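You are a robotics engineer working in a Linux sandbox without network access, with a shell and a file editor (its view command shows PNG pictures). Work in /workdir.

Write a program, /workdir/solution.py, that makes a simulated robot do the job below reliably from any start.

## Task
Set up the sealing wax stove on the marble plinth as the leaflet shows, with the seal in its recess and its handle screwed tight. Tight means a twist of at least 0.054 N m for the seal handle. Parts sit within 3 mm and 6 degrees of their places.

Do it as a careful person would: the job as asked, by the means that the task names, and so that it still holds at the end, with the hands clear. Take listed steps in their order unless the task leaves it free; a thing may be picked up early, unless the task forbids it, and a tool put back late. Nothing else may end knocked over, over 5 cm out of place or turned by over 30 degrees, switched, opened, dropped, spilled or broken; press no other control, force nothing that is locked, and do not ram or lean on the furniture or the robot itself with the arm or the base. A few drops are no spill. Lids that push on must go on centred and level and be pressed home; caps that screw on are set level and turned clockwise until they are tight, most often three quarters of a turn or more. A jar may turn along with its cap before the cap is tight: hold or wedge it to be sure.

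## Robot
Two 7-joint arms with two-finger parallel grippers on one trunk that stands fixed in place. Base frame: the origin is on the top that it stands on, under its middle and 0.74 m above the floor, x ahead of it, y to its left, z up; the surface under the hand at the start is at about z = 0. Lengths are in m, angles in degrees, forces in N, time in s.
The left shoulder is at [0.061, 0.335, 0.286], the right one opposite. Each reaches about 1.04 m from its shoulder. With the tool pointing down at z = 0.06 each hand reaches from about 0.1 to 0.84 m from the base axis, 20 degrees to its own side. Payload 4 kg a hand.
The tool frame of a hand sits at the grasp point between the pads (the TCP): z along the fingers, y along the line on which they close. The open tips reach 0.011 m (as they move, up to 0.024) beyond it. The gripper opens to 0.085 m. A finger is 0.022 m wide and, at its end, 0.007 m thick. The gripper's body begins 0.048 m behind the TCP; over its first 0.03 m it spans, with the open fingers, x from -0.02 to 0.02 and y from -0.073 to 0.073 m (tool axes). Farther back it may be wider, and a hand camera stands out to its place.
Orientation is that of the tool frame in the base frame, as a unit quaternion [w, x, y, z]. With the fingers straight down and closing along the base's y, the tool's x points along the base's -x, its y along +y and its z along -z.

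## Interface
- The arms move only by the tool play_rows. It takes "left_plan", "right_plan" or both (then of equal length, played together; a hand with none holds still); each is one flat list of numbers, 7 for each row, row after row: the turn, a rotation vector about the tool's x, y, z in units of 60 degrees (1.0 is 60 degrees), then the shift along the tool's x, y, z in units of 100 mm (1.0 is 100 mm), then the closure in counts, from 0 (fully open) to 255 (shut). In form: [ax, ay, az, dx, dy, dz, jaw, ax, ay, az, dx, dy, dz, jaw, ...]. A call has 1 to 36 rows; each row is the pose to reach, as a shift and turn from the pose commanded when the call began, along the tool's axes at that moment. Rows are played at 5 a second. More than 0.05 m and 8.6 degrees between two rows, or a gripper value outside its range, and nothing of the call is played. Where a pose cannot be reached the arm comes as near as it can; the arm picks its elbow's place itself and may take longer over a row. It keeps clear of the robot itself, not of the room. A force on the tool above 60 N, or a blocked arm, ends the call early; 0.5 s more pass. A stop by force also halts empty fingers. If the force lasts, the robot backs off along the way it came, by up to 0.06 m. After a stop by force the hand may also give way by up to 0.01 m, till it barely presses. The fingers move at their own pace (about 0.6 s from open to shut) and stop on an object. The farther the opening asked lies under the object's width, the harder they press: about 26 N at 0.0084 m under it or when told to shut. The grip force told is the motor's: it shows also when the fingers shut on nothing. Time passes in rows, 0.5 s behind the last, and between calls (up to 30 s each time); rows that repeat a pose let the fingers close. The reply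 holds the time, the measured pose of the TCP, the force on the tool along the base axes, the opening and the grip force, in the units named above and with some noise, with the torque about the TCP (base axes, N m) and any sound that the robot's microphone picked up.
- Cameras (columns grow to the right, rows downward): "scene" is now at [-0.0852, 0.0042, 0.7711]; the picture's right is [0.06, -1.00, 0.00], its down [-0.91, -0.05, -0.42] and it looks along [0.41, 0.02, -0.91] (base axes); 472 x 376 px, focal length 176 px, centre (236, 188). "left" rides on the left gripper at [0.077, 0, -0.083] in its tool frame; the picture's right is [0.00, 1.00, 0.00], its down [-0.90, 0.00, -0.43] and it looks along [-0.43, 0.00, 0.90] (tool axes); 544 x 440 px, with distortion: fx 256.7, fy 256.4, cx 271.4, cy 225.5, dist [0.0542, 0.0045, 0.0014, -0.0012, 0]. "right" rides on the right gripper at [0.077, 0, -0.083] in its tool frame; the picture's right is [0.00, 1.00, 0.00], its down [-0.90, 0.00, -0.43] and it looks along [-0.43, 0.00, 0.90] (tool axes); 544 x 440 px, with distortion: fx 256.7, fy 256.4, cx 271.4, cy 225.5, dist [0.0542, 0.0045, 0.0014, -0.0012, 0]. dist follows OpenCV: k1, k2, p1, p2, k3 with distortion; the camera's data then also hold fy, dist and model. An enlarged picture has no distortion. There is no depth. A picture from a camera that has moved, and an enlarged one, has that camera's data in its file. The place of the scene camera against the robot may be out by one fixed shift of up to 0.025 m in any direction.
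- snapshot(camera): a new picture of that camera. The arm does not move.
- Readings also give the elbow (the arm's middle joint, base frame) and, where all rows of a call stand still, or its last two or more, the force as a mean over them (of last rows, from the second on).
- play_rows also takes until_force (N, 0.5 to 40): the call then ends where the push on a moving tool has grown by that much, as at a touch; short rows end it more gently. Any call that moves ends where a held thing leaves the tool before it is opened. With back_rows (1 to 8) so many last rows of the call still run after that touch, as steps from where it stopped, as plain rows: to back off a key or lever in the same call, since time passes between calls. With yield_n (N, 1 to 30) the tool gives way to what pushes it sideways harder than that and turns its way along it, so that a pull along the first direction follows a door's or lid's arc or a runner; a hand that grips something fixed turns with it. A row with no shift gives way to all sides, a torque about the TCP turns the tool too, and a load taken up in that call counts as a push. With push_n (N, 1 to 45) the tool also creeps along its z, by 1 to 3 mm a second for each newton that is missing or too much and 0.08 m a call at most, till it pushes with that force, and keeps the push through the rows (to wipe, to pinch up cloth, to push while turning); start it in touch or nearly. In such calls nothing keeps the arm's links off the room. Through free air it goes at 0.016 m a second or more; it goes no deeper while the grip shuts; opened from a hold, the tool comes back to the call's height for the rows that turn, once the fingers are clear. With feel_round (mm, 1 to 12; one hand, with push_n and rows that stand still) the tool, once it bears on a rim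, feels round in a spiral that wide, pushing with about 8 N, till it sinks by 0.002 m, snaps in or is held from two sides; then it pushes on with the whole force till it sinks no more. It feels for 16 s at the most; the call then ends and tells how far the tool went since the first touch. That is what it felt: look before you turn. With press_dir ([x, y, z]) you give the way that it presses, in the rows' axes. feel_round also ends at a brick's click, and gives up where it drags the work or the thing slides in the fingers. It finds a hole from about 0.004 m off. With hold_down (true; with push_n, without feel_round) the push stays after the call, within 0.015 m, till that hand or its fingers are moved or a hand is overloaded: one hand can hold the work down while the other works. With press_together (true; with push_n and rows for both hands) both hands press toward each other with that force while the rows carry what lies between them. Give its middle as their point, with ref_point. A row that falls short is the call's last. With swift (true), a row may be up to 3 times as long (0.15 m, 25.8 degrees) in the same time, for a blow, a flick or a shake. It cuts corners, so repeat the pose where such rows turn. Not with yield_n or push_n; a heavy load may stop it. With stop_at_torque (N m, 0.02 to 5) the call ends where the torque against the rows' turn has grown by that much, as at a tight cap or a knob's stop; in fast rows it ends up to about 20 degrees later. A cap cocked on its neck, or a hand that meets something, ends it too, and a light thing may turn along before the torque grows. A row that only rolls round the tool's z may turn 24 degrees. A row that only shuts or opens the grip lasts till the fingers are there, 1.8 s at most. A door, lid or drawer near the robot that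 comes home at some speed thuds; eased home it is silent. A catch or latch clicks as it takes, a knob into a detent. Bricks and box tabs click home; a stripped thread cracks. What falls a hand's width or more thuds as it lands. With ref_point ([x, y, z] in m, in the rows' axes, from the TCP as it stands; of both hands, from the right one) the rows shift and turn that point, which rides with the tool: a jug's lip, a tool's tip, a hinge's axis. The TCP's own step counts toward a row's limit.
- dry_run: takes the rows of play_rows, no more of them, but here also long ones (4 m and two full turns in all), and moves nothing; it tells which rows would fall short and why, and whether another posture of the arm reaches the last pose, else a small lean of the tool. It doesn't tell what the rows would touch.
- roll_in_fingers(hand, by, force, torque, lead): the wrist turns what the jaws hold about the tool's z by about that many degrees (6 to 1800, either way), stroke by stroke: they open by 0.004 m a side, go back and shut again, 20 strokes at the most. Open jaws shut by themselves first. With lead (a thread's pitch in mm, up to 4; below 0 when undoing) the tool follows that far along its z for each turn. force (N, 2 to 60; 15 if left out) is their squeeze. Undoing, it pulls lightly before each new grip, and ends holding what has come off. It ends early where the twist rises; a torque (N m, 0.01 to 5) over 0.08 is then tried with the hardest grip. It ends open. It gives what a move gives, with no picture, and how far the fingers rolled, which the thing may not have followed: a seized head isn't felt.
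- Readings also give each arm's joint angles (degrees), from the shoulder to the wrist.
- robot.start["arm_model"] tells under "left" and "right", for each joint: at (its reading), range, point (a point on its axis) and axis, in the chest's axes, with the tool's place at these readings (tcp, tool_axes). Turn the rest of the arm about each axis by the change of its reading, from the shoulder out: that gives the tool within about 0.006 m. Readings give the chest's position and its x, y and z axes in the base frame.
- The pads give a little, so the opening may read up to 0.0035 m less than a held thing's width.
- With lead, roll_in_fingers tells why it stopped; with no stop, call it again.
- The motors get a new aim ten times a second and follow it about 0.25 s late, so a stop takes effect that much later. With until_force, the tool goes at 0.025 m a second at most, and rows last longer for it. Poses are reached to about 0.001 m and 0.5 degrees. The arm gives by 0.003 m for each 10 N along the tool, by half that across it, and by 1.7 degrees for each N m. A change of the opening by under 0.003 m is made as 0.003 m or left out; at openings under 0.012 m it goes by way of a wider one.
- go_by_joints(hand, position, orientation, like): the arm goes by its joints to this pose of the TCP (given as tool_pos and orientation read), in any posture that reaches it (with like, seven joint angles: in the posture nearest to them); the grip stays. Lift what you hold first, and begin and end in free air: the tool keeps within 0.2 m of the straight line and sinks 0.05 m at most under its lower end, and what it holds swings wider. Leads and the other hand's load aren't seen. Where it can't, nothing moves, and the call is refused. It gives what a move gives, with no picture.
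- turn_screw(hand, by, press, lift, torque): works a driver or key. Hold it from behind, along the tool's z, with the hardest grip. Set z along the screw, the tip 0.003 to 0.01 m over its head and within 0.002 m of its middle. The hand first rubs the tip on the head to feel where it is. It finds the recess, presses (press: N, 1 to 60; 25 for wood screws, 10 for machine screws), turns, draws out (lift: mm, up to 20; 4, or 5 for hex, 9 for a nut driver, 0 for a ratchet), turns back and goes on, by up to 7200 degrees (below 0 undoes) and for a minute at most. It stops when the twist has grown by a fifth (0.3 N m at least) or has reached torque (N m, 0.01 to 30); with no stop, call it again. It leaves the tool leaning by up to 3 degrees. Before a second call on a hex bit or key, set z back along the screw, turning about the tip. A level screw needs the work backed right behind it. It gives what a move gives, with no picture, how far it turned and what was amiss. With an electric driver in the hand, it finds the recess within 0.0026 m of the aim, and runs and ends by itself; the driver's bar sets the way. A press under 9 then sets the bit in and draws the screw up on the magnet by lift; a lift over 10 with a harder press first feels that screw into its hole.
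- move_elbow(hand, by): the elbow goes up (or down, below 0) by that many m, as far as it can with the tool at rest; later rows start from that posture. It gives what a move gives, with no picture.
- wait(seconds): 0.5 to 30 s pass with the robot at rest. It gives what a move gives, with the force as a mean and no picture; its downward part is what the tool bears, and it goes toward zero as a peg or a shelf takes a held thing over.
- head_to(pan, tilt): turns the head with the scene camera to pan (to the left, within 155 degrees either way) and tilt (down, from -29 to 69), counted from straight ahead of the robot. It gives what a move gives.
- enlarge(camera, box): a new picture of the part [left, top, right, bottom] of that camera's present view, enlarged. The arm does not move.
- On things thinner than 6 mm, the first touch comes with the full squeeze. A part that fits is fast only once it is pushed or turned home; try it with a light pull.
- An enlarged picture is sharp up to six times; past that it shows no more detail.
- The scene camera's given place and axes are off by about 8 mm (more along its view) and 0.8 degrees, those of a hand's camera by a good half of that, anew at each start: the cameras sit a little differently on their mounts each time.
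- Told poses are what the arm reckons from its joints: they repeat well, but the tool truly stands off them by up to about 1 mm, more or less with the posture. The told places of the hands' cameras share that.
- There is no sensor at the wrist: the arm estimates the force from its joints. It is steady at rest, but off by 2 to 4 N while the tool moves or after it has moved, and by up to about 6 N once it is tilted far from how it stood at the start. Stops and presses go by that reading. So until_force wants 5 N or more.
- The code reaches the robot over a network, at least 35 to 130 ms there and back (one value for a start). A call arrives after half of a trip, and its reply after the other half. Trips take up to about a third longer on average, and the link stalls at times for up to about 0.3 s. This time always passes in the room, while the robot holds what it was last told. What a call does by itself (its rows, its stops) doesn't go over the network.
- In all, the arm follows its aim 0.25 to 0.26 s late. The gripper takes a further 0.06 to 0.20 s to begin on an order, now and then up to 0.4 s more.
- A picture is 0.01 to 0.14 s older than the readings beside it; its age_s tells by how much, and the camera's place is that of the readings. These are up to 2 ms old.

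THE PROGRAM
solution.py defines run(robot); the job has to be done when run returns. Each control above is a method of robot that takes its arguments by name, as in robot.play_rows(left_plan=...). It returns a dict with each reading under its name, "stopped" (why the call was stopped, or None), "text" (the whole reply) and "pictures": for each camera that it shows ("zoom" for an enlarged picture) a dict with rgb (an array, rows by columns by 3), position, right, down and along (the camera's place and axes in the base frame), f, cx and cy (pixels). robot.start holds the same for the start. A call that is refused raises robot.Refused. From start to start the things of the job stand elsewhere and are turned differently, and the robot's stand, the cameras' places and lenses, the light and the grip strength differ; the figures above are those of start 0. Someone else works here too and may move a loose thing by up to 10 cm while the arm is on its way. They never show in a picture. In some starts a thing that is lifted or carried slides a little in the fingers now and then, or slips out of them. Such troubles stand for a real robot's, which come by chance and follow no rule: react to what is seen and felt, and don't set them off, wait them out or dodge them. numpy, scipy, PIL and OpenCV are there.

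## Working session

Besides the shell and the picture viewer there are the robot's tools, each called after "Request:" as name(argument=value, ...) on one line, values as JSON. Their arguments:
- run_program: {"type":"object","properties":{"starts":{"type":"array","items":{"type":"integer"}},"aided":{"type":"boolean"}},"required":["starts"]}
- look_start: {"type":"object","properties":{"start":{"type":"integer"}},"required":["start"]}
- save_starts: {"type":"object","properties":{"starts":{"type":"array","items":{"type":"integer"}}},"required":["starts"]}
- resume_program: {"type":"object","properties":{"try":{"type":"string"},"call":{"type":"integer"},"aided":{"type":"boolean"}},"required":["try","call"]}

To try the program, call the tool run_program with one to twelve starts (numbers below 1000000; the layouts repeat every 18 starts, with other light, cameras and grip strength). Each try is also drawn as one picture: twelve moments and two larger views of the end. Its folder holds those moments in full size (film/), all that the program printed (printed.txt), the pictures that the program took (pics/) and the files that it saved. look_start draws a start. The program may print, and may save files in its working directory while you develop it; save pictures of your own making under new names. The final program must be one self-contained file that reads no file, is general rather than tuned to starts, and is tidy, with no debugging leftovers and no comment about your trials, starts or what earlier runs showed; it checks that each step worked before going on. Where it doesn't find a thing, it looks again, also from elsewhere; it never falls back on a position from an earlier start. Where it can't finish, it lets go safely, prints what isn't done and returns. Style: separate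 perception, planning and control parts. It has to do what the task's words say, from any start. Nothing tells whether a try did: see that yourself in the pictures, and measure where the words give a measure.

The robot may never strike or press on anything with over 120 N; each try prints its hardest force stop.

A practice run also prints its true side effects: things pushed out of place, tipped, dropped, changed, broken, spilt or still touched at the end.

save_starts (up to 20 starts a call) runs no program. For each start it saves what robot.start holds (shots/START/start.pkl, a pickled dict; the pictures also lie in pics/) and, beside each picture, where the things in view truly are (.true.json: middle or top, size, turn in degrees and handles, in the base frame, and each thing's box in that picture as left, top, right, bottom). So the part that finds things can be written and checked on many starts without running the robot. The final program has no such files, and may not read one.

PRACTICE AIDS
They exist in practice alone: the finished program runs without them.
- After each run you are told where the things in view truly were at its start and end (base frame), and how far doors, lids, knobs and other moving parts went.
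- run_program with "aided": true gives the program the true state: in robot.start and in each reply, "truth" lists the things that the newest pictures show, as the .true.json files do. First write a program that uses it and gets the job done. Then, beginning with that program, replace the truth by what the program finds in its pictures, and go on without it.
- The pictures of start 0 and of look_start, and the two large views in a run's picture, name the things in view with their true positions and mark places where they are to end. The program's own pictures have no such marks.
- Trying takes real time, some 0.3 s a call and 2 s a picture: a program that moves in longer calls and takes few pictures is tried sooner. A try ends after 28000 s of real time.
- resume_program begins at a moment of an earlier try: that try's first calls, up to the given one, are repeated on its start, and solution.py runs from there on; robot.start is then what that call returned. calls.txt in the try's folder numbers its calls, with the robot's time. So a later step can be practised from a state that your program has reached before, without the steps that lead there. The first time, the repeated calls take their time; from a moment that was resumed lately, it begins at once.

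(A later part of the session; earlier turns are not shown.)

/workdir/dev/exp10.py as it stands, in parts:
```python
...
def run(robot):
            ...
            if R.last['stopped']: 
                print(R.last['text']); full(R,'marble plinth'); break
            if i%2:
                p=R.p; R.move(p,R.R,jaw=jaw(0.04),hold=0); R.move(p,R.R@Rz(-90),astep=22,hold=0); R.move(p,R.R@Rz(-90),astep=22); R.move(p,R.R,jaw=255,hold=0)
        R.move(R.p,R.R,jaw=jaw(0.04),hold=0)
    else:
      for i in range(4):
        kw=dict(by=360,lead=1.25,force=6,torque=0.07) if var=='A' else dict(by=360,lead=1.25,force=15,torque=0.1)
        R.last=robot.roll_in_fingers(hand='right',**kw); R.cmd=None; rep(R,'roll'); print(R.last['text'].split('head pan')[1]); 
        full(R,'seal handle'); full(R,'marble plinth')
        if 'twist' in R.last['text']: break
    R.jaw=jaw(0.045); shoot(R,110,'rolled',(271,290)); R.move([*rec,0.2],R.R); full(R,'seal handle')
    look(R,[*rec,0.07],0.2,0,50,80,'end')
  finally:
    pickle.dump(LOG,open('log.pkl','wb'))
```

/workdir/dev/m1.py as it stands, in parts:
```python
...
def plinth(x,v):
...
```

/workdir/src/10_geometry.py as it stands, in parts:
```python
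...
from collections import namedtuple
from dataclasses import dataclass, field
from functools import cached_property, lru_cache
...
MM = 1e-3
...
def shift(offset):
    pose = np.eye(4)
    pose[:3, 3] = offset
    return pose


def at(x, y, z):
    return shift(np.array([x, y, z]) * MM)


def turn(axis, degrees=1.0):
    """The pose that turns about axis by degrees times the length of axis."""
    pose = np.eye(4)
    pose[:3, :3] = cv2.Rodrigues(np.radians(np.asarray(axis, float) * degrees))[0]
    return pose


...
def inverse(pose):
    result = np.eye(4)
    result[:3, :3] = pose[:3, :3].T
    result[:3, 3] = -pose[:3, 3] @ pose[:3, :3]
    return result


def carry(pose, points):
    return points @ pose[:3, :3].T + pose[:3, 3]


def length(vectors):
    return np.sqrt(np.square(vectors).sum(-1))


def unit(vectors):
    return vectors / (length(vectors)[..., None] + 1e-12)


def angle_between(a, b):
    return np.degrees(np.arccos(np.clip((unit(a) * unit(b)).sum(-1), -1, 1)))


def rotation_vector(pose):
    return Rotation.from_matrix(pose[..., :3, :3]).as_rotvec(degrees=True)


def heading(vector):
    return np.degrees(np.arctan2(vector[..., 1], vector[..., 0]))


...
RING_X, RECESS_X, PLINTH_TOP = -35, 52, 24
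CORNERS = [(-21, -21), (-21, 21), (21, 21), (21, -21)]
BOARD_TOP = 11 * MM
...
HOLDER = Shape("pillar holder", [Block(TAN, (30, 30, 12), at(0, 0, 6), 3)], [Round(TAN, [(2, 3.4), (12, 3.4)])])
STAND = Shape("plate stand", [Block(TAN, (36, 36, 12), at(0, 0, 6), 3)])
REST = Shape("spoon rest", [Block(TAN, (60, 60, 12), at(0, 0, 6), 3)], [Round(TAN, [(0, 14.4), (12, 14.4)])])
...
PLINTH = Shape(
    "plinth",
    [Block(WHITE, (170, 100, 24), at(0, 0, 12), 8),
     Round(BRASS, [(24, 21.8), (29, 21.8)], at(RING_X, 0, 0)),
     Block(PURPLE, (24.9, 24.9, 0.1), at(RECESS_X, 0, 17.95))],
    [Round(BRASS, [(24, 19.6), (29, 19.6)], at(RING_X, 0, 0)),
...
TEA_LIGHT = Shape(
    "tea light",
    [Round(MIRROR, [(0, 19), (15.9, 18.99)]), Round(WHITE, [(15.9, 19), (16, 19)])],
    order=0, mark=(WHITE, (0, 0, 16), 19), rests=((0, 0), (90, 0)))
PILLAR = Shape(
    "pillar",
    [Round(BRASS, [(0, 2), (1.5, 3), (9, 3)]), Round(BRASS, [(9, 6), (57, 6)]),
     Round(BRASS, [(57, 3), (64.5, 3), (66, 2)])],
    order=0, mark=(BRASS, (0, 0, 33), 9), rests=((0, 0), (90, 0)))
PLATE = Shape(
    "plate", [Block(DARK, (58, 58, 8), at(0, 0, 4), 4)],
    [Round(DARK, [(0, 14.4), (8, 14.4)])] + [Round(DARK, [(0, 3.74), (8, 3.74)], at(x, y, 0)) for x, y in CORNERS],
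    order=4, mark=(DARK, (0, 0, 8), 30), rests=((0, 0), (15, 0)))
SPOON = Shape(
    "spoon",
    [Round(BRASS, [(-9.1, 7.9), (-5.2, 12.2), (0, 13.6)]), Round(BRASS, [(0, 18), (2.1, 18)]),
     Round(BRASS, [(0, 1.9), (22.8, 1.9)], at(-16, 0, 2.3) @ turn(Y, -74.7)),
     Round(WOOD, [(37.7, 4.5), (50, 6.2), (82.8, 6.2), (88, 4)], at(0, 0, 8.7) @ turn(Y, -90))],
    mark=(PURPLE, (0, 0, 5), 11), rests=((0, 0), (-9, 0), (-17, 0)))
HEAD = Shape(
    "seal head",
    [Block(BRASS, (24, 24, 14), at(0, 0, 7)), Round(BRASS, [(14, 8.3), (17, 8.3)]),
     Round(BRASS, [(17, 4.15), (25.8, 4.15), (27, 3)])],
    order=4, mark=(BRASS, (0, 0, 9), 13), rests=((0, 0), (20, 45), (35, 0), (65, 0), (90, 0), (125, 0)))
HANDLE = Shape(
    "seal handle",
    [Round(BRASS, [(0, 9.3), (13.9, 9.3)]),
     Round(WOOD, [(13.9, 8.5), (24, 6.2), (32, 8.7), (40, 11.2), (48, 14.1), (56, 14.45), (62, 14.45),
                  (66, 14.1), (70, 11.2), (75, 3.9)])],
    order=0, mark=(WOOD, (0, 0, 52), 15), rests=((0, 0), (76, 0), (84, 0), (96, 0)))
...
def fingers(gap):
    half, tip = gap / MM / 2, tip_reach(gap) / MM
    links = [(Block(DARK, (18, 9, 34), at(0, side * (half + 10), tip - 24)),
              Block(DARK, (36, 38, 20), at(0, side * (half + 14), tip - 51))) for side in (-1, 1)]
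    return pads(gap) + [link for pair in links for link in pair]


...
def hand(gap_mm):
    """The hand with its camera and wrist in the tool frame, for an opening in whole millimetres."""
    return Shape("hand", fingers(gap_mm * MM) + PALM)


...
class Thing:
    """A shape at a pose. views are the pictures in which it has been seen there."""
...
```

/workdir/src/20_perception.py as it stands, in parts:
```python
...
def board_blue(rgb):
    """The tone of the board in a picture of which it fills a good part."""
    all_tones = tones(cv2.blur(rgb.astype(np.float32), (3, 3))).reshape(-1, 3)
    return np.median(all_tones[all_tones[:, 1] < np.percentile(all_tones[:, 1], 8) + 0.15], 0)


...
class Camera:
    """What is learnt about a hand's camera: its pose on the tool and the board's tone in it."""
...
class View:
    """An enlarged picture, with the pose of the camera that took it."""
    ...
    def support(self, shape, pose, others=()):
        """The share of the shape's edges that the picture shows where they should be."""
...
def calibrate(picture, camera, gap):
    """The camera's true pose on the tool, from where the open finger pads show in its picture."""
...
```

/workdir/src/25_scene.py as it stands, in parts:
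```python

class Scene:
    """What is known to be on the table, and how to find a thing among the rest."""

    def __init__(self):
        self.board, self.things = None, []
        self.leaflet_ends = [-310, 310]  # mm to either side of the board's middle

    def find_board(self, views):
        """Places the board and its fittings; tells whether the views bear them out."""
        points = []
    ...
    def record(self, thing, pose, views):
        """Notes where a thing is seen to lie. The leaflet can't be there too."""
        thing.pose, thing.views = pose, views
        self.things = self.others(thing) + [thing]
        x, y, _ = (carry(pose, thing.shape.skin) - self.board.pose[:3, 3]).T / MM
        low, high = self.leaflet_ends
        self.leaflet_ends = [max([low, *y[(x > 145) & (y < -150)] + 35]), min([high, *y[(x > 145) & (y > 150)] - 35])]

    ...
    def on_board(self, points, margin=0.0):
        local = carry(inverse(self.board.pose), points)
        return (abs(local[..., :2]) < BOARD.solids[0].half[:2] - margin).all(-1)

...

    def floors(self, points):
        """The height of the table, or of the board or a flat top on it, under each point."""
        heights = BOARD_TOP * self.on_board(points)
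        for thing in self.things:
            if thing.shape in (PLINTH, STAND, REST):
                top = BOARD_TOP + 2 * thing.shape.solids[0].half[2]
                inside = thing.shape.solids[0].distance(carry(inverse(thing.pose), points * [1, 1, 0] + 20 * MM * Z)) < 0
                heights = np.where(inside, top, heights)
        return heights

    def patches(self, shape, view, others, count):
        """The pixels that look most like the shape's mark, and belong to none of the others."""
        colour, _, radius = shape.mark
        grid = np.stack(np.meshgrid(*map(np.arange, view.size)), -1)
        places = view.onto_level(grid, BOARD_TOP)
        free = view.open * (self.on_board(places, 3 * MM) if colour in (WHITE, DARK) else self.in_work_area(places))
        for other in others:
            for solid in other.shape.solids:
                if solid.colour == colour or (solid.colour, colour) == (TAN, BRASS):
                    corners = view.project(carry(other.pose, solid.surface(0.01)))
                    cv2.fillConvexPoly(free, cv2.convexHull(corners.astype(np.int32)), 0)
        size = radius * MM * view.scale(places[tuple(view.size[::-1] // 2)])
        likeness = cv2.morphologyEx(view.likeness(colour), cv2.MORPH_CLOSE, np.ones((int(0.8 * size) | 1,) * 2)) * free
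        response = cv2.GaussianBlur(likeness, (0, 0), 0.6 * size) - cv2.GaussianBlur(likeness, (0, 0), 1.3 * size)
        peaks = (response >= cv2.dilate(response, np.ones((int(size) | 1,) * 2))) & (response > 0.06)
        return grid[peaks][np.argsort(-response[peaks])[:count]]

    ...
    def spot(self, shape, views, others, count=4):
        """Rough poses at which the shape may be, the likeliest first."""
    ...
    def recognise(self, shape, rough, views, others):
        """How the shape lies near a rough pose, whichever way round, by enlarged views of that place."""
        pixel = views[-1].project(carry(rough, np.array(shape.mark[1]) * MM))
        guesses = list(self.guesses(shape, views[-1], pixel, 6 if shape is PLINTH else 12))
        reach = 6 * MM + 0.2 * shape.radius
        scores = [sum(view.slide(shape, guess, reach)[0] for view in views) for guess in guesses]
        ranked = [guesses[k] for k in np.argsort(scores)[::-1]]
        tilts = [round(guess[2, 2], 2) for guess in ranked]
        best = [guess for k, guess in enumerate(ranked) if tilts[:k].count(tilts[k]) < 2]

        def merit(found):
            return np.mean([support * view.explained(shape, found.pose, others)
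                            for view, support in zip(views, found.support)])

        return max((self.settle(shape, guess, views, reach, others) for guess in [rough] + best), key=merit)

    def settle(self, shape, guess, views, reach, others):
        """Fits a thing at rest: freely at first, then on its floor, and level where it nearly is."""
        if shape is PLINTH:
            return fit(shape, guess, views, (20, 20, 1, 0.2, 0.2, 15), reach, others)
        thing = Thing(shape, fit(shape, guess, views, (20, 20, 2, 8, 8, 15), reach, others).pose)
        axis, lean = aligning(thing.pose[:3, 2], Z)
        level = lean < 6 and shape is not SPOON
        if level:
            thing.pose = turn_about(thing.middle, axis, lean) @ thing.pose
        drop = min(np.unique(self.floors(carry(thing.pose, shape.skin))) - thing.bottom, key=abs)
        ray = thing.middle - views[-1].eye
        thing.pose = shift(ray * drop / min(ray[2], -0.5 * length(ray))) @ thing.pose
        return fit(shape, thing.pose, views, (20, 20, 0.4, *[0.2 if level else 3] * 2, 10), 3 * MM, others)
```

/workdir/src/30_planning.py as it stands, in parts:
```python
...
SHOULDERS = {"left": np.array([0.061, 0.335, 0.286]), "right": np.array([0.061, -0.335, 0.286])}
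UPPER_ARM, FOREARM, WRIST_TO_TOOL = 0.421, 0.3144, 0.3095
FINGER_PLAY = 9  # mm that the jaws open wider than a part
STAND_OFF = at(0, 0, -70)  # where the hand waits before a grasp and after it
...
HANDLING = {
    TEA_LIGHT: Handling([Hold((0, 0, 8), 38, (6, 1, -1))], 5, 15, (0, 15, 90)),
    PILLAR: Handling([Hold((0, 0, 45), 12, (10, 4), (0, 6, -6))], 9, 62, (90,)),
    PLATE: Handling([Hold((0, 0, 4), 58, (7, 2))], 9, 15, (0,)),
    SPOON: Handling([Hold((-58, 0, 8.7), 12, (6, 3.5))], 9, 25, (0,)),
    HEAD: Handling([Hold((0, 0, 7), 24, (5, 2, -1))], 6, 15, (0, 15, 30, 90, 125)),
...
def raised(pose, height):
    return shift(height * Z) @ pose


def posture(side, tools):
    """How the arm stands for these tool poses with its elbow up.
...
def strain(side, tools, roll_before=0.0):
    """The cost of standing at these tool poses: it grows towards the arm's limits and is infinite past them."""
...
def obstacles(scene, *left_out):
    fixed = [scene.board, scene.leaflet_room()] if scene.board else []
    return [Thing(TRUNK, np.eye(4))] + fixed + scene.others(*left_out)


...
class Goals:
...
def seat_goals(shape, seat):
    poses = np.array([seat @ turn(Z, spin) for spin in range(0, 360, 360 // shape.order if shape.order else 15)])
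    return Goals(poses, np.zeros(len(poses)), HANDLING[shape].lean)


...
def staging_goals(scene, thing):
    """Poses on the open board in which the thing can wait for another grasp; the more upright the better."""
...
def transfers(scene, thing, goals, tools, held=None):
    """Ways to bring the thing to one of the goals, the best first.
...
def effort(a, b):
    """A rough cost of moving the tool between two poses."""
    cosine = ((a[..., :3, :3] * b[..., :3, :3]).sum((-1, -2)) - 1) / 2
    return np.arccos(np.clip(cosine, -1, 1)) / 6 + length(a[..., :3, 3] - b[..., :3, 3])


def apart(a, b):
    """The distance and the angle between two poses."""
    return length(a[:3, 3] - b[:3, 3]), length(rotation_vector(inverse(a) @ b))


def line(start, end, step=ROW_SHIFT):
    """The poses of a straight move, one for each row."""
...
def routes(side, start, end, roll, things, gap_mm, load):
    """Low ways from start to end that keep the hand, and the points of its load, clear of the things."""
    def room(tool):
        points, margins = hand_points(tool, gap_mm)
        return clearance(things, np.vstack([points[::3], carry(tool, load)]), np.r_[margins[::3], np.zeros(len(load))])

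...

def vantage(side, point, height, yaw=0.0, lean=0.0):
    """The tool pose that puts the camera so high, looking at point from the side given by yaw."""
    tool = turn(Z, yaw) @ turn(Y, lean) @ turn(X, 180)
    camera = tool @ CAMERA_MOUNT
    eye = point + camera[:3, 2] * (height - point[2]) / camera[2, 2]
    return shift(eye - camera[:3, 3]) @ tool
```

```bash
cd /workdir && python - <<'E'
p='src/30_planning.py'; s=open(p).read()
a=s.index('def vantage(')
s=s[:a]+'''def vantage(point, height, yaw=0.0, lean=0.0):
    """The tool pose that puts the camera so high, looking at point from the side given by yaw."""
    tool = turn(Z, yaw) @ turn(Y, lean) @ turn(X, 180)
    camera = tool @ CAMERA_MOUNT
    eye = point + camera[:3, 2] * (height - point[2]) / camera[2, 2]
    return shift(eye - camera[:3, 3]) @ tool


def vantages(sides, point, height, yaws, leans):
    """For each yaw that can be had, the arm and the tool pose that look at point most easily."""
    for yaw in yaws:
        side, tool = min(((side, vantage(point, height, yaw, lean)) for side, lean in product(sides, leans)),
                         key=lambda option: strain(*option))
        if np.isfinite(strain(side, tool)):
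            yield side, tool


def lookouts(sides, point):
    """Where to search the table from: over the point first, then over both halves, from one side after another."""
    aims = [point * [1, 1, 0]] + sorted(TABLE_HALVES.values(), key=lambda aim: length(aim - point))
    for yaw, aim in product((0, 90, -90, 180), aims):
        yield from vantages(sides, aim, 0.40, [yaw], (-12, 7))


def parking(side):
    outward = np.sign(SHOULDERS[side][1])
    return shift([0.30, 0.58 * outward, 0.22]) @ turn(Z, 30 * outward) @ turn(X, 180)
'''
s=s.replace('''UPPER_ARM, FOREARM''','''TABLE_HALVES = {"left": np.array([0.20, 0.16, 0.0]), "right": np.array([0.20, -0.21, 0.0])}
UPPER_ARM, FOREARM''',1)
open(p,'w').write(s)

p='src/25_scene.py'; s=open(p).read()
a=s.index('    def floors('); b=s.index('    def patches(')
s=s[:a]+'''    def floors(self, points):
        """The height of the table, or of the board or a flat top on it, under each point."""
        heights = BOARD_TOP * self.on_board(points)
        for thing in self.things:
            if thing.shape in FLAT_TOPS:
                local = carry(inverse(thing.pose), points * [1, 1, 0] + 20 * MM * Z)
                heights = np.where(thing.shape.solids[0].distance(local) < 0, FLAT_TOPS[thing.shape], heights)
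        return heights

'''+s[b:]
s=s.replace('''class Scene:
''','''# The heights at which parts rest on these; a pillar's pin hangs down into its holder.
FLAT_TOPS = {PLINTH: 35 * MM, STAND: 23 * MM, REST: 23 * MM, HOLDER: 14 * MM}


class Scene:
''')
s=s.replace('''        if shape is PLINTH:
            return fit(shape, guess, views, (20, 20, 1, 0.2, 0.2, 15), reach, others)
''','''        if shape is PLINTH:
            guess = shift([*guess[:2, 3], BOARD_TOP]) @ turn(Z, heading(guess[:3, 0]))
            return fit(shape, guess, views, (20, 20, 0.5, 0.2, 0.2, 15), reach, others)
''')
s=s.replace('''        ray = thing.middle - views[-1].eye
        thing.pose = shift(ray * drop / min(ray[2], -0.5 * length(ray))) @ thing.pose
''','''        if abs(drop) < 12 * MM:
            ray = thing.middle - views[-1].eye
            thing.pose = shift(ray * drop / min(ray[2], -0.5 * length(ray))) @ thing.pose
''')
s+='''
    def is_real(self, shape, found, others):
        """Whether the newest view bears a fit out, and it takes up no other thing's room."""
        skin = carry(found.pose, shape.skin)
        inside = max(np.mean(other.distance(skin) < -2 * MM) for other in others)
        return found.support[-1] > (0.4 if shape is HEAD else 0.48) and inside < 0.15
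'''
open(p,'w').write(s)
E
cat > src/40_control.py <<'E'


# ======================================================================================
# Control: moving the arms, holding things, and taking pictures
# ======================================================================================

WIDE_OPEN = 85  # mm
TOUCH = 8  # N
WIDE_BOX, FINGER_BOX = [50, 0, 494, 359], [121, 196, 421, 439]


class Trouble(Exception):
    """A step has gone wrong, and may be tried again."""


class Slipped(Trouble):
    """What a hand held is no longer in it."""


class Arm:
    """One arm with its hand and camera. It shares the latest readings with the other arm."""

    def __init__(self, robot, side, readings):
        self.robot, self.side, self.readings = robot, side, readings
        self.camera = Camera(CAMERA_MOUNT)
        self.opening = WIDE_OPEN  # what the jaws are told, in mm
        self.load, self.grip = None, None
        self.at_rest = True

    def reading(self, name):
        return self.readings[f"{self.side}_{name}"]

    @property
    def pose(self):
        w, *vector = self.reading("orientation")
        return shift(self.reading("tool_pos")) @ turn(Rotation.from_quat([*vector, w]).as_rotvec(degrees=True))

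    @property
    def gap(self):
        return self.reading("finger_gap")

    def call(self, control, **arguments):
        try:
            reply = getattr(self.robot, control)(**arguments)
        except self.robot.Refused as refusal:
            raise Trouble(f"{control} was refused: {refusal}") from refusal
        self.readings.update(reply)
        return reply

    def act(self, control, **arguments):
        """Makes a call that moves the arm, keeps track of its load, and tells why it was stopped, if it was."""
        stopped = self.call(control, **arguments)["stopped"]
        self.at_rest = False
        if self.load:
            self.load.pose = self.pose @ inverse(self.grip.pose)
            if not self.holds(self.grip.width):
                self.load = None
                raise Slipped("it is no longer in the fingers")
        return stopped

    def holds(self, width):
        return -4.5 < self.gap / MM - width < 2.5

    def rows(self, poses):
        """The poses as the plan of a call that begins now."""
        into, rows, turning = inverse(self.pose), [], np.zeros(3)
        for pose in poses:
            short = rotation_vector(into @ pose)
            turning = min((short, short - 360 * unit(short)), key=lambda way: length(way - turning))
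            rows += [*turning / 60, *(into @ pose)[:3, 3] / 0.1, 255 * (1 - self.opening / 85.5)]
        return {f"{self.side}_plan": [float(value) for value in rows]}

    def reaches(self, poses):
        return "every row is in reach" in self.call("dry_run", **self.rows(poses[::-1][::1 + len(poses) // 36][::-1]))

    def follow(self, poses, **options):
        for first in range(0, len(poses), 36):
            if stopped := self.act("play_rows", **self.rows(poses[first:first + 36]), **options):
                return stopped
        return None

    def move(self, poses):
        stopped = self.follow(poses)
        distance, angle = apart(self.pose, poses[-1])
        if stopped or distance > 6 * MM or angle > 4:
            raise Trouble(f"the {self.side} hand fell short of its aim ({stopped})")

    def move_to(self, target):
        self.move(line(self.pose, target))

    def creep(self, via, target, step, tolerance):
        """Goes by way of via to the target, but stops at a touch. Tells whether it came within tolerance."""
        poses = line(self.pose, via) + [via] + line(via, target, step)
        for _ in range(2):
            self.follow(poses, until_force=TOUCH)
            if apart(self.pose, target)[0] < tolerance:
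                return True
            poses = line(self.pose, target, 2 * MM)
        return False

    def feel_way_in(self):
        """Feels round for the opening on whose rim the load bears, and pushes it down into it."""
        down = [float(value) for value in -self.pose[2, :3]]
        self.act("play_rows", **self.rows([self.pose] * 3), push_n=11, feel_round=4, press_dir=down)

    def set_jaws(self, opening):
        self.opening = opening
        self.act("play_rows", **self.rows([self.pose] * 2))
        self.at_rest = True

    def raise_elbow(self):
        sag = posture(self.side, self.pose).elbow[2] - self.reading("elbow")[2]
        if sag > 0.025:
            with suppress(Trouble) if not self.load else nullcontext():
                self.act("move_elbow", hand=self.side, by=float(sag))

    def picture(self, box):
        if not self.at_rest:
            self.set_jaws(self.opening)
        return self.call("enlarge", camera=self.side, box=[float(value) for value in box])["pictures"]["zoom"]

    def view(self, box):
        picture = self.picture(box)
        return View(picture, self.camera, self.pose, self.gap)

    def look(self, point, radius):
        """An enlarged view of a ball about point, or None if that is out of sight."""
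        box = self.camera.box(self.pose, point, radius)
        return box and self.view(box)


class Arms:
    """Both arms in the scene. While one works, the other waits at its side of the table."""

    def __init__(self, robot, scene):
        readings = dict(robot.start)
        self.scene, self.by_side = scene, {side: Arm(robot, side, readings) for side in SHOULDERS}

    def __iter__(self):
        return iter(self.by_side.values())

    def other(self, arm):
        return next(other for other in self if other is not arm)

    def travel(self, arm, target, opening=None, then=()):
        """Takes a hand to the target, if there is a clear way and the poses in then are in reach from there."""
        other, opening = self.other(arm), arm.opening if opening is None else opening
        things = obstacles(self.scene, arm.load) + [Thing(hand(round(other.gap / MM)), other.pose)]
        load = carry(inverse(arm.grip.pose), arm.load.shape.skin[::4]) if arm.load else np.zeros((0, 3))
        gap_mm = arm.grip.width if arm.load else min(arm.opening, opening)
        for path in islice(routes(arm.side, arm.pose, target, arm.reading("joint angles")[6], things, gap_mm, load), 4):
            if arm.reaches(path + list(then)):
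                arm.opening = min(arm.opening, opening)
                arm.move(path)
                arm.raise_elbow()
                arm.opening = opening
                return True
        return False

    def park(self, arm):
        if apart(arm.pose, parking(arm.side))[0] > 0.03 and not self.travel(arm, parking(arm.side)):
            raise Trouble(f"the {arm.side} arm finds no way to its side")

    def take_turn(self, side):
        arm = self.by_side[side]
        self.park(self.other(arm))
        return arm
E
cat > src/50_job.py <<'E'


# ======================================================================================
# The job: finding the parts, and setting them in their seats in the leaflet's order
# ======================================================================================

# Each part with its seat in the plinth's frame.
LEAFLET_STEPS = [(TEA_LIGHT, at(RING_X, 0, 24))] + [(PILLAR, at(RING_X + x, y, 15)) for x, y in CORNERS]
LEAFLET_STEPS += [(PLATE, at(RING_X, 0, 72)), (SPOON, at(RING_X, 0, 80)),
                  (HEAD, at(RECESS_X, 0, 18)), (HANDLE, at(RECESS_X, 0, 41))]
SCREWED_HOME = at(RECESS_X, 0, 36)
THREAD_PITCH, TIGHT = 1.25, 0.15  # mm, N m
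LIFT, HOVER = 45 * MM, 35 * MM


class Watcher:
    """Keeps the scene true to what the hand cameras see."""

    def __init__(self, arms, scene):
        self.arms, self.scene = arms, scene
        self.plinth, self.seated = Thing(PLINTH, np.eye(4)), {}

    def survey(self, parts):
        """Looks over the table with both hands, and finds the board, the plinth and the parts."""
        wide = self.find_board()
        pillars = [part for part in parts if part.shape is PILLAR]
        for pillar, holder in zip(pillars, self.scene.things[:4]):
            self.confirm(pillar, holder.pose @ at(0, 0, 3), wide, self.scene.settle)
        order = [PILLAR, PLINTH, PLATE, TEA_LIGHT, SPOON, HANDLE, HEAD]
        for thing in sorted([self.plinth] + parts, key=lambda thing: order.index(thing.shape)):
            if thing not in self.scene.things and not self.identify(thing, wide):
                thing.pose = self.scene.board.pose

    def find_board(self):
        """Calibrates the cameras and places the board; gives each arm's wide view."""
        pad_pictures = {arm: [arm.picture(FINGER_BOX)] for arm in self.arms}
        for offset in np.array([(0, 0, 0), (0.04, -0.05, 0), (0.04, 0.05, 0)]):
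            wide = {}
            for arm in sorted(self.arms, key=lambda arm: abs(arm.pose[1, 3])):
                self.arms.travel(arm, vantage(TABLE_HALVES[arm.side] + offset, 0.43, lean=7))
            for arm in self.arms:
                picture = arm.picture(WIDE_BOX)
                pad_pictures[arm].append(arm.picture(FINGER_BOX))
                nominal = Camera(CAMERA_MOUNT, board_blue(picture["rgb"]))
                mount, _ = max((calibrate(pads, nominal, arm.gap) for pads in pad_pictures[arm]), key=lambda c: c[1])
                arm.camera = Camera(mount, nominal.blue)
                wide[arm] = View(picture, arm.camera, arm.pose, arm.gap)
            if self.scene.find_board(list(wide.values())) > 0.4:
                return wide
        self.scene.board = None
        raise Trouble("the board isn't to be seen")

    def accept(self, thing, found, views):
        """Records a fit if the views bear it out. What is seated goes with the plinth."""
        if not self.scene.is_real(thing.shape, found, self.scene.others(thing, *self.riders(thing))):
            return False
        self.scene.record(thing, found.pose, views)
        for part, place in self.seated.items():
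            part.pose = self.plinth.pose @ place
        return True

    def riders(self, thing):
        return list(self.seated) if thing is self.plinth else []

    def confirm(self, thing, rough, arms, method):
        """Whether the thing is near a rough pose, by an enlarged view from the nearest of the arms."""
        middle = carry(rough, thing.shape.middle)
        for arm in sorted(arms, key=lambda arm: length(arm.pose[:3, 3] - middle)):
            if view := arm.look(middle, thing.shape.radius + 20 * MM):
                if self.accept(thing, method(thing.shape, rough, [view], self.scene.others(thing)), [view]):
                    return True
        return False

    def identify(self, thing, wide):
        """Whether the thing is at one of the places that look like it in the arms' wide views."""
        others = self.scene.others(thing, *self.riders(thing))
        spots = self.scene.spot(thing.shape, list(wide.values()), others)
        return any(self.confirm(thing, rough, wide, self.scene.recognise) for _, rough in spots[:4])

    def search(self, thing):
        """Looks for a thing that isn't where it was, from one lookout after another."""
        free = [arm.side for arm in self.arms if not arm.load]
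        for side, tool in lookouts(free, thing.middle):
            arm = self.arms.take_turn(side)
            if self.arms.travel(arm, tool, WIDE_OPEN):
                arm.set_jaws(WIDE_OPEN)
                if self.identify(thing, {arm: arm.view(WIDE_BOX)}):
                    return
        raise Trouble(f"the {thing.shape.name} isn't to be seen")

    def lose(self, thing):
        self.scene.things = self.scene.others(thing)

    def know(self, thing):
        if thing not in self.scene.things:
            self.search(thing)

    def locate(self, arm, part):
        """Places a part exactly, from close by."""
        view, others = arm.look(part.middle, part.shape.radius + 25 * MM), self.scene.others(part)
        if view:
            found = self.scene.settle(part.shape, part.pose, [view], others)
            if part.shape is HEAD or found.support[0] < 0.62:
                tries = [self.scene.recognise(part.shape, part.pose, views, others) for views in (part.views[:1] + [view], [view])]
                found = max(tries, key=lambda found: found.support[-1] + 0.1 * min(found.support) * (len(found.support) > 1))
            if self.accept(part, found, [view]):
                return
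        self.lose(part)
        if not self.identify(part, {arm: arm.view(WIDE_BOX)}):
            raise Trouble("it is no longer where it was")

    def sight_plinth(self, arm, view):
        """Places the plinth exactly from a close view."""
        found = self.scene.settle(PLINTH, self.plinth.pose, [view], self.scene.others(self.plinth))
        if not self.accept(self.plinth, found, [view]):
            self.lose(self.plinth)
            self.identify(self.plinth, {arm: arm.view(WIDE_BOX)})
            raise Trouble("the plinth is no longer where it was")

    def sight_load(self, arm, view, resting=False):
        """Finds how the load sits in the fingers."""
        part, others = arm.load, self.scene.others(arm.load)
        axes = turn(Z, heading(arm.pose[:3, 1]) - 90)[:3, :3]
        firm = (2, 0.5, 0.3, 0.5, 0.5, 0.5) if resting else (0.2, 0.2, 0.2, 0.2, 0.2, 0.2)
        found = fit(part.shape, part.pose, [view], firm, 0, others, axes)
        slid = fit(part.shape, part.pose, [view], (2, 0.5, 5, 2, 12, 2), 8 * MM, others, axes)
        part.pose = (slid if slid.support[0] > found.support[0] + 0.12 else found).pose
        arm.grip = arm.grip._replace(pose=inverse(part.pose) @ arm.pose)

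    def is_seated(self, arm, part, place):
        """Whether the part shows in its seat."""
        view = arm.look(carry(self.plinth.pose @ place, part.shape.middle), part.shape.radius + 35 * MM)
        self.sight_plinth(arm, view)
        seat = Thing(part.shape, self.plinth.pose @ place)
        found = fit(part.shape, seat.pose, [view], (2, 2, 1, 4, 4, 4), 5 * MM, self.scene.others(part))
        self.scene.record(part, found.pose, [view])
        axes = slice(0 if part.shape.order else 2, 3)
        turned = angle_between(seat.pose[:3, axes].T, part.pose[:3, axes].T).max()
        return found.support[0] > 0.35 and length(part.middle - seat.middle) < 2 * MM and turned < 4.5


class Builder:
    """Carries the steps out, checks each, and tries again where one has gone wrong."""

    def __init__(self, robot):
        self.scene = Scene()
        self.arms = Arms(robot, self.scene)
        self.watcher = Watcher(self.arms, self.scene)
        self.plinth, self.seated = self.watcher.plinth, self.watcher.seated
        self.steps = {Thing(shape, np.eye(4)): place for shape, place in LEAFLET_STEPS}
        self.bad_picks = []

    def build(self):
        self.watcher.survey(list(self.steps))
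        for part, place in self.steps.items():
            self.install(part, place)

    def install(self, part, place):
        self.bad_picks, misses = [], 0
        for _ in range(14):
            try:
                self.watcher.know(self.plinth)
                arm = next((arm for arm in self.arms if arm.load), None) or self.fetch(part, place)
                if misses == 2 or not (seat := self.carry_to_seat(arm, place)):
                    misses = 0
                    self.set_down(arm)
                elif not self.insert(arm, seat[0]):
                    misses += 1
                elif self.finish(arm, seat[0]):
                    return
                else:
                    misses += 1
            except Trouble as trouble:
                print(f"{part.shape.name}: {trouble}")
                if isinstance(trouble, Slipped):
                    self.watcher.lose(part)
        raise Trouble(f"the {part.shape.name} won't go into its seat")

    def plans(self, part, place, arms):
        """Transfers of a lying part: to its seat, or else to where it can be taken anew."""
        tools = {arm.side: arm.pose for arm in arms}
        for goals in (lambda: seat_goals(part.shape, self.plinth.pose @ place), lambda: staging_goals(self.scene, part)):
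            untried = (transfer for transfer in transfers(self.scene, part, goals(), tools) if not any(
                side == transfer.side and effort(pick, part.pose @ transfer.grip.pose) < 0.05 for side, pick in self.bad_picks))
            yield from islice(untried, 5)

    def fetch(self, part, place):
        """Goes to the part, looks at it from close by, and lifts it. Gives the arm that has it."""
        self.watcher.know(part)
        looked_from = None
        for _ in range(5):
            for side, grip, _ in self.plans(part, place, self.arms):
                arm, pick = self.arms.take_turn(side), part.pose @ grip.pose
                if looked_from == side and effort(arm.pose, pick @ STAND_OFF) < 0.06:
                    self.pick(arm, part, grip)
                    return arm
                if self.arms.travel(arm, pick @ STAND_OFF, grip.width + FINGER_PLAY, then=[pick]):
                    self.watcher.locate(arm, part)
                    looked_from = side
                    break
                self.bad_picks.append((side, pick))
            else:
                break
        raise Trouble("no hand can get at it")

    def pick(self, arm, part, grip):
        pick, arm.opening = part.pose @ grip.pose, grip.width + FINGER_PLAY
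        arrived = arm.creep(pick @ at(0, 0, -55), pick, 10 * MM, 2 * MM)
        if arrived:
            arm.set_jaws(0)
        if not arrived or not arm.holds(grip.width):
            self.bad_picks.append((arm.side, pick))
            self.let_go(arm, grip.width)
            raise Trouble("the fingers didn't get hold of it")
        arm.load, arm.grip = part, grip._replace(pose=inverse(part.pose) @ arm.pose)
        self.watcher.sight_load(arm, arm.look(part.middle, part.shape.radius + 12 * MM), resting=True)
        arm.move_to(raised(arm.pose, LIFT))

    def let_go(self, arm, width):
        arm.load = None
        arm.set_jaws(width + FINGER_PLAY)
        arm.move_to(arm.pose @ STAND_OFF)

    def carry_to(self, arm, goals, height):
        """Carries the load to so high above the best of the goals that it can get to, and gives that one."""
        self.arms.take_turn(arm.side)
        for transfer in islice(transfers(self.scene, arm.load, goals, {arm.side: arm.pose}, arm.grip), 4):
            put = transfer.goal @ arm.grip.pose
            if self.arms.travel(arm, raised(put, height), then=[put]):
                return transfer.goal
        return None

    def carry_to_seat(self, arm, place):
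        goal = self.carry_to(arm, seat_goals(arm.load.shape, self.plinth.pose @ place), HOVER)
        return None if goal is None else [inverse(self.plinth.pose) @ goal]

    def aim(self, arm, place):
        """The tool pose that seats the load, by a look at both it and the plinth."""
        part = arm.load
        between = (part.middle + carry(self.plinth.pose, place[:3, 3] * [1, 1, 0] + PLINTH_TOP * MM * Z)) / 2
        view = arm.look(between, max(55 * MM, part.shape.radius + 25 * MM))
        self.watcher.sight_load(arm, view)
        self.watcher.sight_plinth(arm, view)
        return self.plinth.pose @ place @ arm.grip.pose

    def insert(self, arm, place):
        """Lowers the load into its seat from above it; tells whether it went in."""
        depth = HANDLING[arm.load.shape].depth * MM
        put = self.aim(arm, place)
        if effort(raised(put, HOVER), arm.pose) > 0.03:
            raise Trouble("it or the plinth has shifted")
        if arm.creep(raised(put, HOVER), raised(put, depth + 7 * MM), 10 * MM, 2 * MM):
            put = self.aim(arm, place)
            if arm.creep(raised(put, depth + 6 * MM), raised(put, -3 * MM), 2 * MM, 3 * MM + depth / 2):
                return True
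            arm.feel_way_in()
            if arm.pose[2, 3] - put[2, 3] < depth / 2:
                return True
        arm.move_to(raised(put, HOVER))
        return False

    def set_down(self, arm):
        """Sets the load down on the open board, to take it anew."""
        part = arm.load
        goal = self.carry_to(arm, staging_goals(self.scene, part), HOVER)
        if goal is None:
            raise Trouble("there is no room to set it down")
        self.watcher.sight_load(arm, arm.look(part.middle, part.shape.radius + 12 * MM))
        landing = raised(arm.pose, BOARD_TOP - part.bottom)
        arm.creep(arm.pose, raised(landing, 8 * MM), 10 * MM, 2 * MM)
        arm.creep(arm.pose, raised(landing, -8 * MM), 2 * MM, 14 * MM)
        self.let_go(arm, arm.grip.width)
        part.views, self.bad_picks = [], []
        self.watcher.locate(arm, part)

    def finish(self, arm, place):
        """Leaves the load in its seat, the handle screwed tight; tells whether it is seen to be there."""
        part, width = arm.load, arm.grip.width
        if part.shape is HANDLE:
            arm.load = None
            for _ in range(3):
                if arm.act("roll_in_fingers", hand=arm.side, by=1800, lead=THREAD_PITCH, force=15, torque=TIGHT):
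                    break
            place = raised(place, SCREWED_HOME[2, 3] - place[2, 3])
        self.let_go(arm, width)
        if not self.watcher.is_seated(arm, part, place):
            return False
        self.seated[part] = place
        part.pose = self.plinth.pose @ place
        return True

    def withdraw(self):
        """Lays down whatever is still held, and takes both hands clear."""
        for arm in self.arms:
            with suppress(Trouble):
                if arm.load:
                    self.set_down(arm)
        for arm in self.arms:
            with suppress(Trouble):
                self.arms.park(arm)


def run(robot):
    builder = Builder(robot)
    try:
        builder.build()
    except Trouble as trouble:
        print(f"Stopped: {trouble}")
    builder.withdraw()
    missing = [part.shape.name for part in builder.steps if part not in builder.seated]
    print(f"Not in place: {', '.join(missing)}" if missing else "The stove is set up and the seal's handle is tight.")
E
python - <<'E'
p='/workdir/src/10_geometry.py'; s=open(p).read()
s=s.replace("from dataclasses import","from contextlib import nullcontext, suppress\nfrom dataclasses import")
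open(p,'w').write(s)
p='/workdir/src/25_scene.py'; s=open(p).read()
s=s.replace("def settle(self, shape, guess, views, reach, others):","def settle(self, shape, guess, views, others):")
s=s.replace('''and level where it nearly is."""
''','''and level where it nearly is."""
        reach = 6 * MM + 0.2 * shape.radius
''')
s=s.replace("self.settle(shape, guess, views, reach, others)","self.settle(shape, guess, views, others)")
open(p,'w').write(s)
E
cat src/25_scene.py | sed -n 95,150p
```

```text
    def spot(self, shape, views, others, count=4):
        """Rough poses at which the shape may be, the likeliest first."""
        found = []
        for view in views:
            for pixel in self.patches(shape, view, others, count):
                guesses = list(self.guesses(shape, view, pixel, 24))
                slides = [view.slide(shape, guess, 0.35 * shape.radius) for guess in guesses]
                best = np.argmax([score for score, _ in slides])
                found.append((slides[best][0], shift(slides[best][1]) @ guesses[best]))
        distinct = []
        for score, pose in sorted(found, key=lambda entry: -entry[0]):
            middle = carry(pose, shape.middle)
            if all(length(middle - carry(other, shape.middle)) > shape.radius for _, other in distinct):
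                distinct.append((score, pose))
        return distinct

    def recognise(self, shape, rough, views, others):
        """How the shape lies near a rough pose, whichever way round, by enlarged views of that place."""
        pixel = views[-1].project(carry(rough, np.array(shape.mark[1]) * MM))
        guesses = list(self.guesses(shape, views[-1], pixel, 6 if shape is PLINTH else 12))
        reach = 6 * MM + 0.2 * shape.radius
        scores = [sum(view.slide(shape, guess, reach)[0] for view in views) for guess in guesses]
        ranked = [guesses[k] for k in np.argsort(scores)[::-1]]
        tilts = [round(guess[2, 2], 2) for guess in ranked]
        best = [guess for k, guess in enumerate(ranked) if tilts[:k].count(tilts[k]) < 2]

        def merit(found):
            return np.mean([support * view.explained(shape, found.pose, others)
                            for view, support in zip(views, found.support)])

        return max((self.settle(shape, guess, views, others) for guess in [rough] + best), key=merit)

    def settle(self, shape, guess, views, others):
        """Fits a thing at rest: freely at first, then on its floor, and level where it nearly is."""
        reach = 6 * MM + 0.2 * shape.radius
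        if shape is PLINTH:
            guess = shift([*guess[:2, 3], BOARD_TOP]) @ turn(Z, heading(guess[:3, 0]))
            return fit(shape, guess, views, (20, 20, 0.5, 0.2, 0.2, 15), reach, others)
        thing = Thing(shape, fit(shape, guess, views, (20, 20, 2, 8, 8, 15), reach, others).pose)
        axis, lean = aligning(thing.pose[:3, 2], Z)
        level = lean < 6 and shape is not SPOON
        if level:
            thing.pose = turn_about(thing.middle, axis, lean) @ thing.pose
        drop = min(np.unique(self.floors(carry(thing.pose, shape.skin))) - thing.bottom, key=abs)
        if abs(drop) < 12 * MM:
            ray = thing.middle - views[-1].eye
            thing.pose = shift(ray * drop / min(ray[2], -0.5 * length(ray))) @ thing.pose
        return fit(shape, thing.pose, views, (20, 20, 0.4, *[0.2 if level else 3] * 2, 10), 3 * MM, others)

    def is_real(self, shape, found, others):
        """Whether the newest view bears a fit out, and it takes up no other thing's room."""
        skin = carry(found.pose, shape.skin)
        inside = max(np.mean(other.distance(skin) < -2 * MM) for other in others)
        return found.support[-1] > (0.4 if shape is HEAD else 0.48) and inside < 0.15
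```

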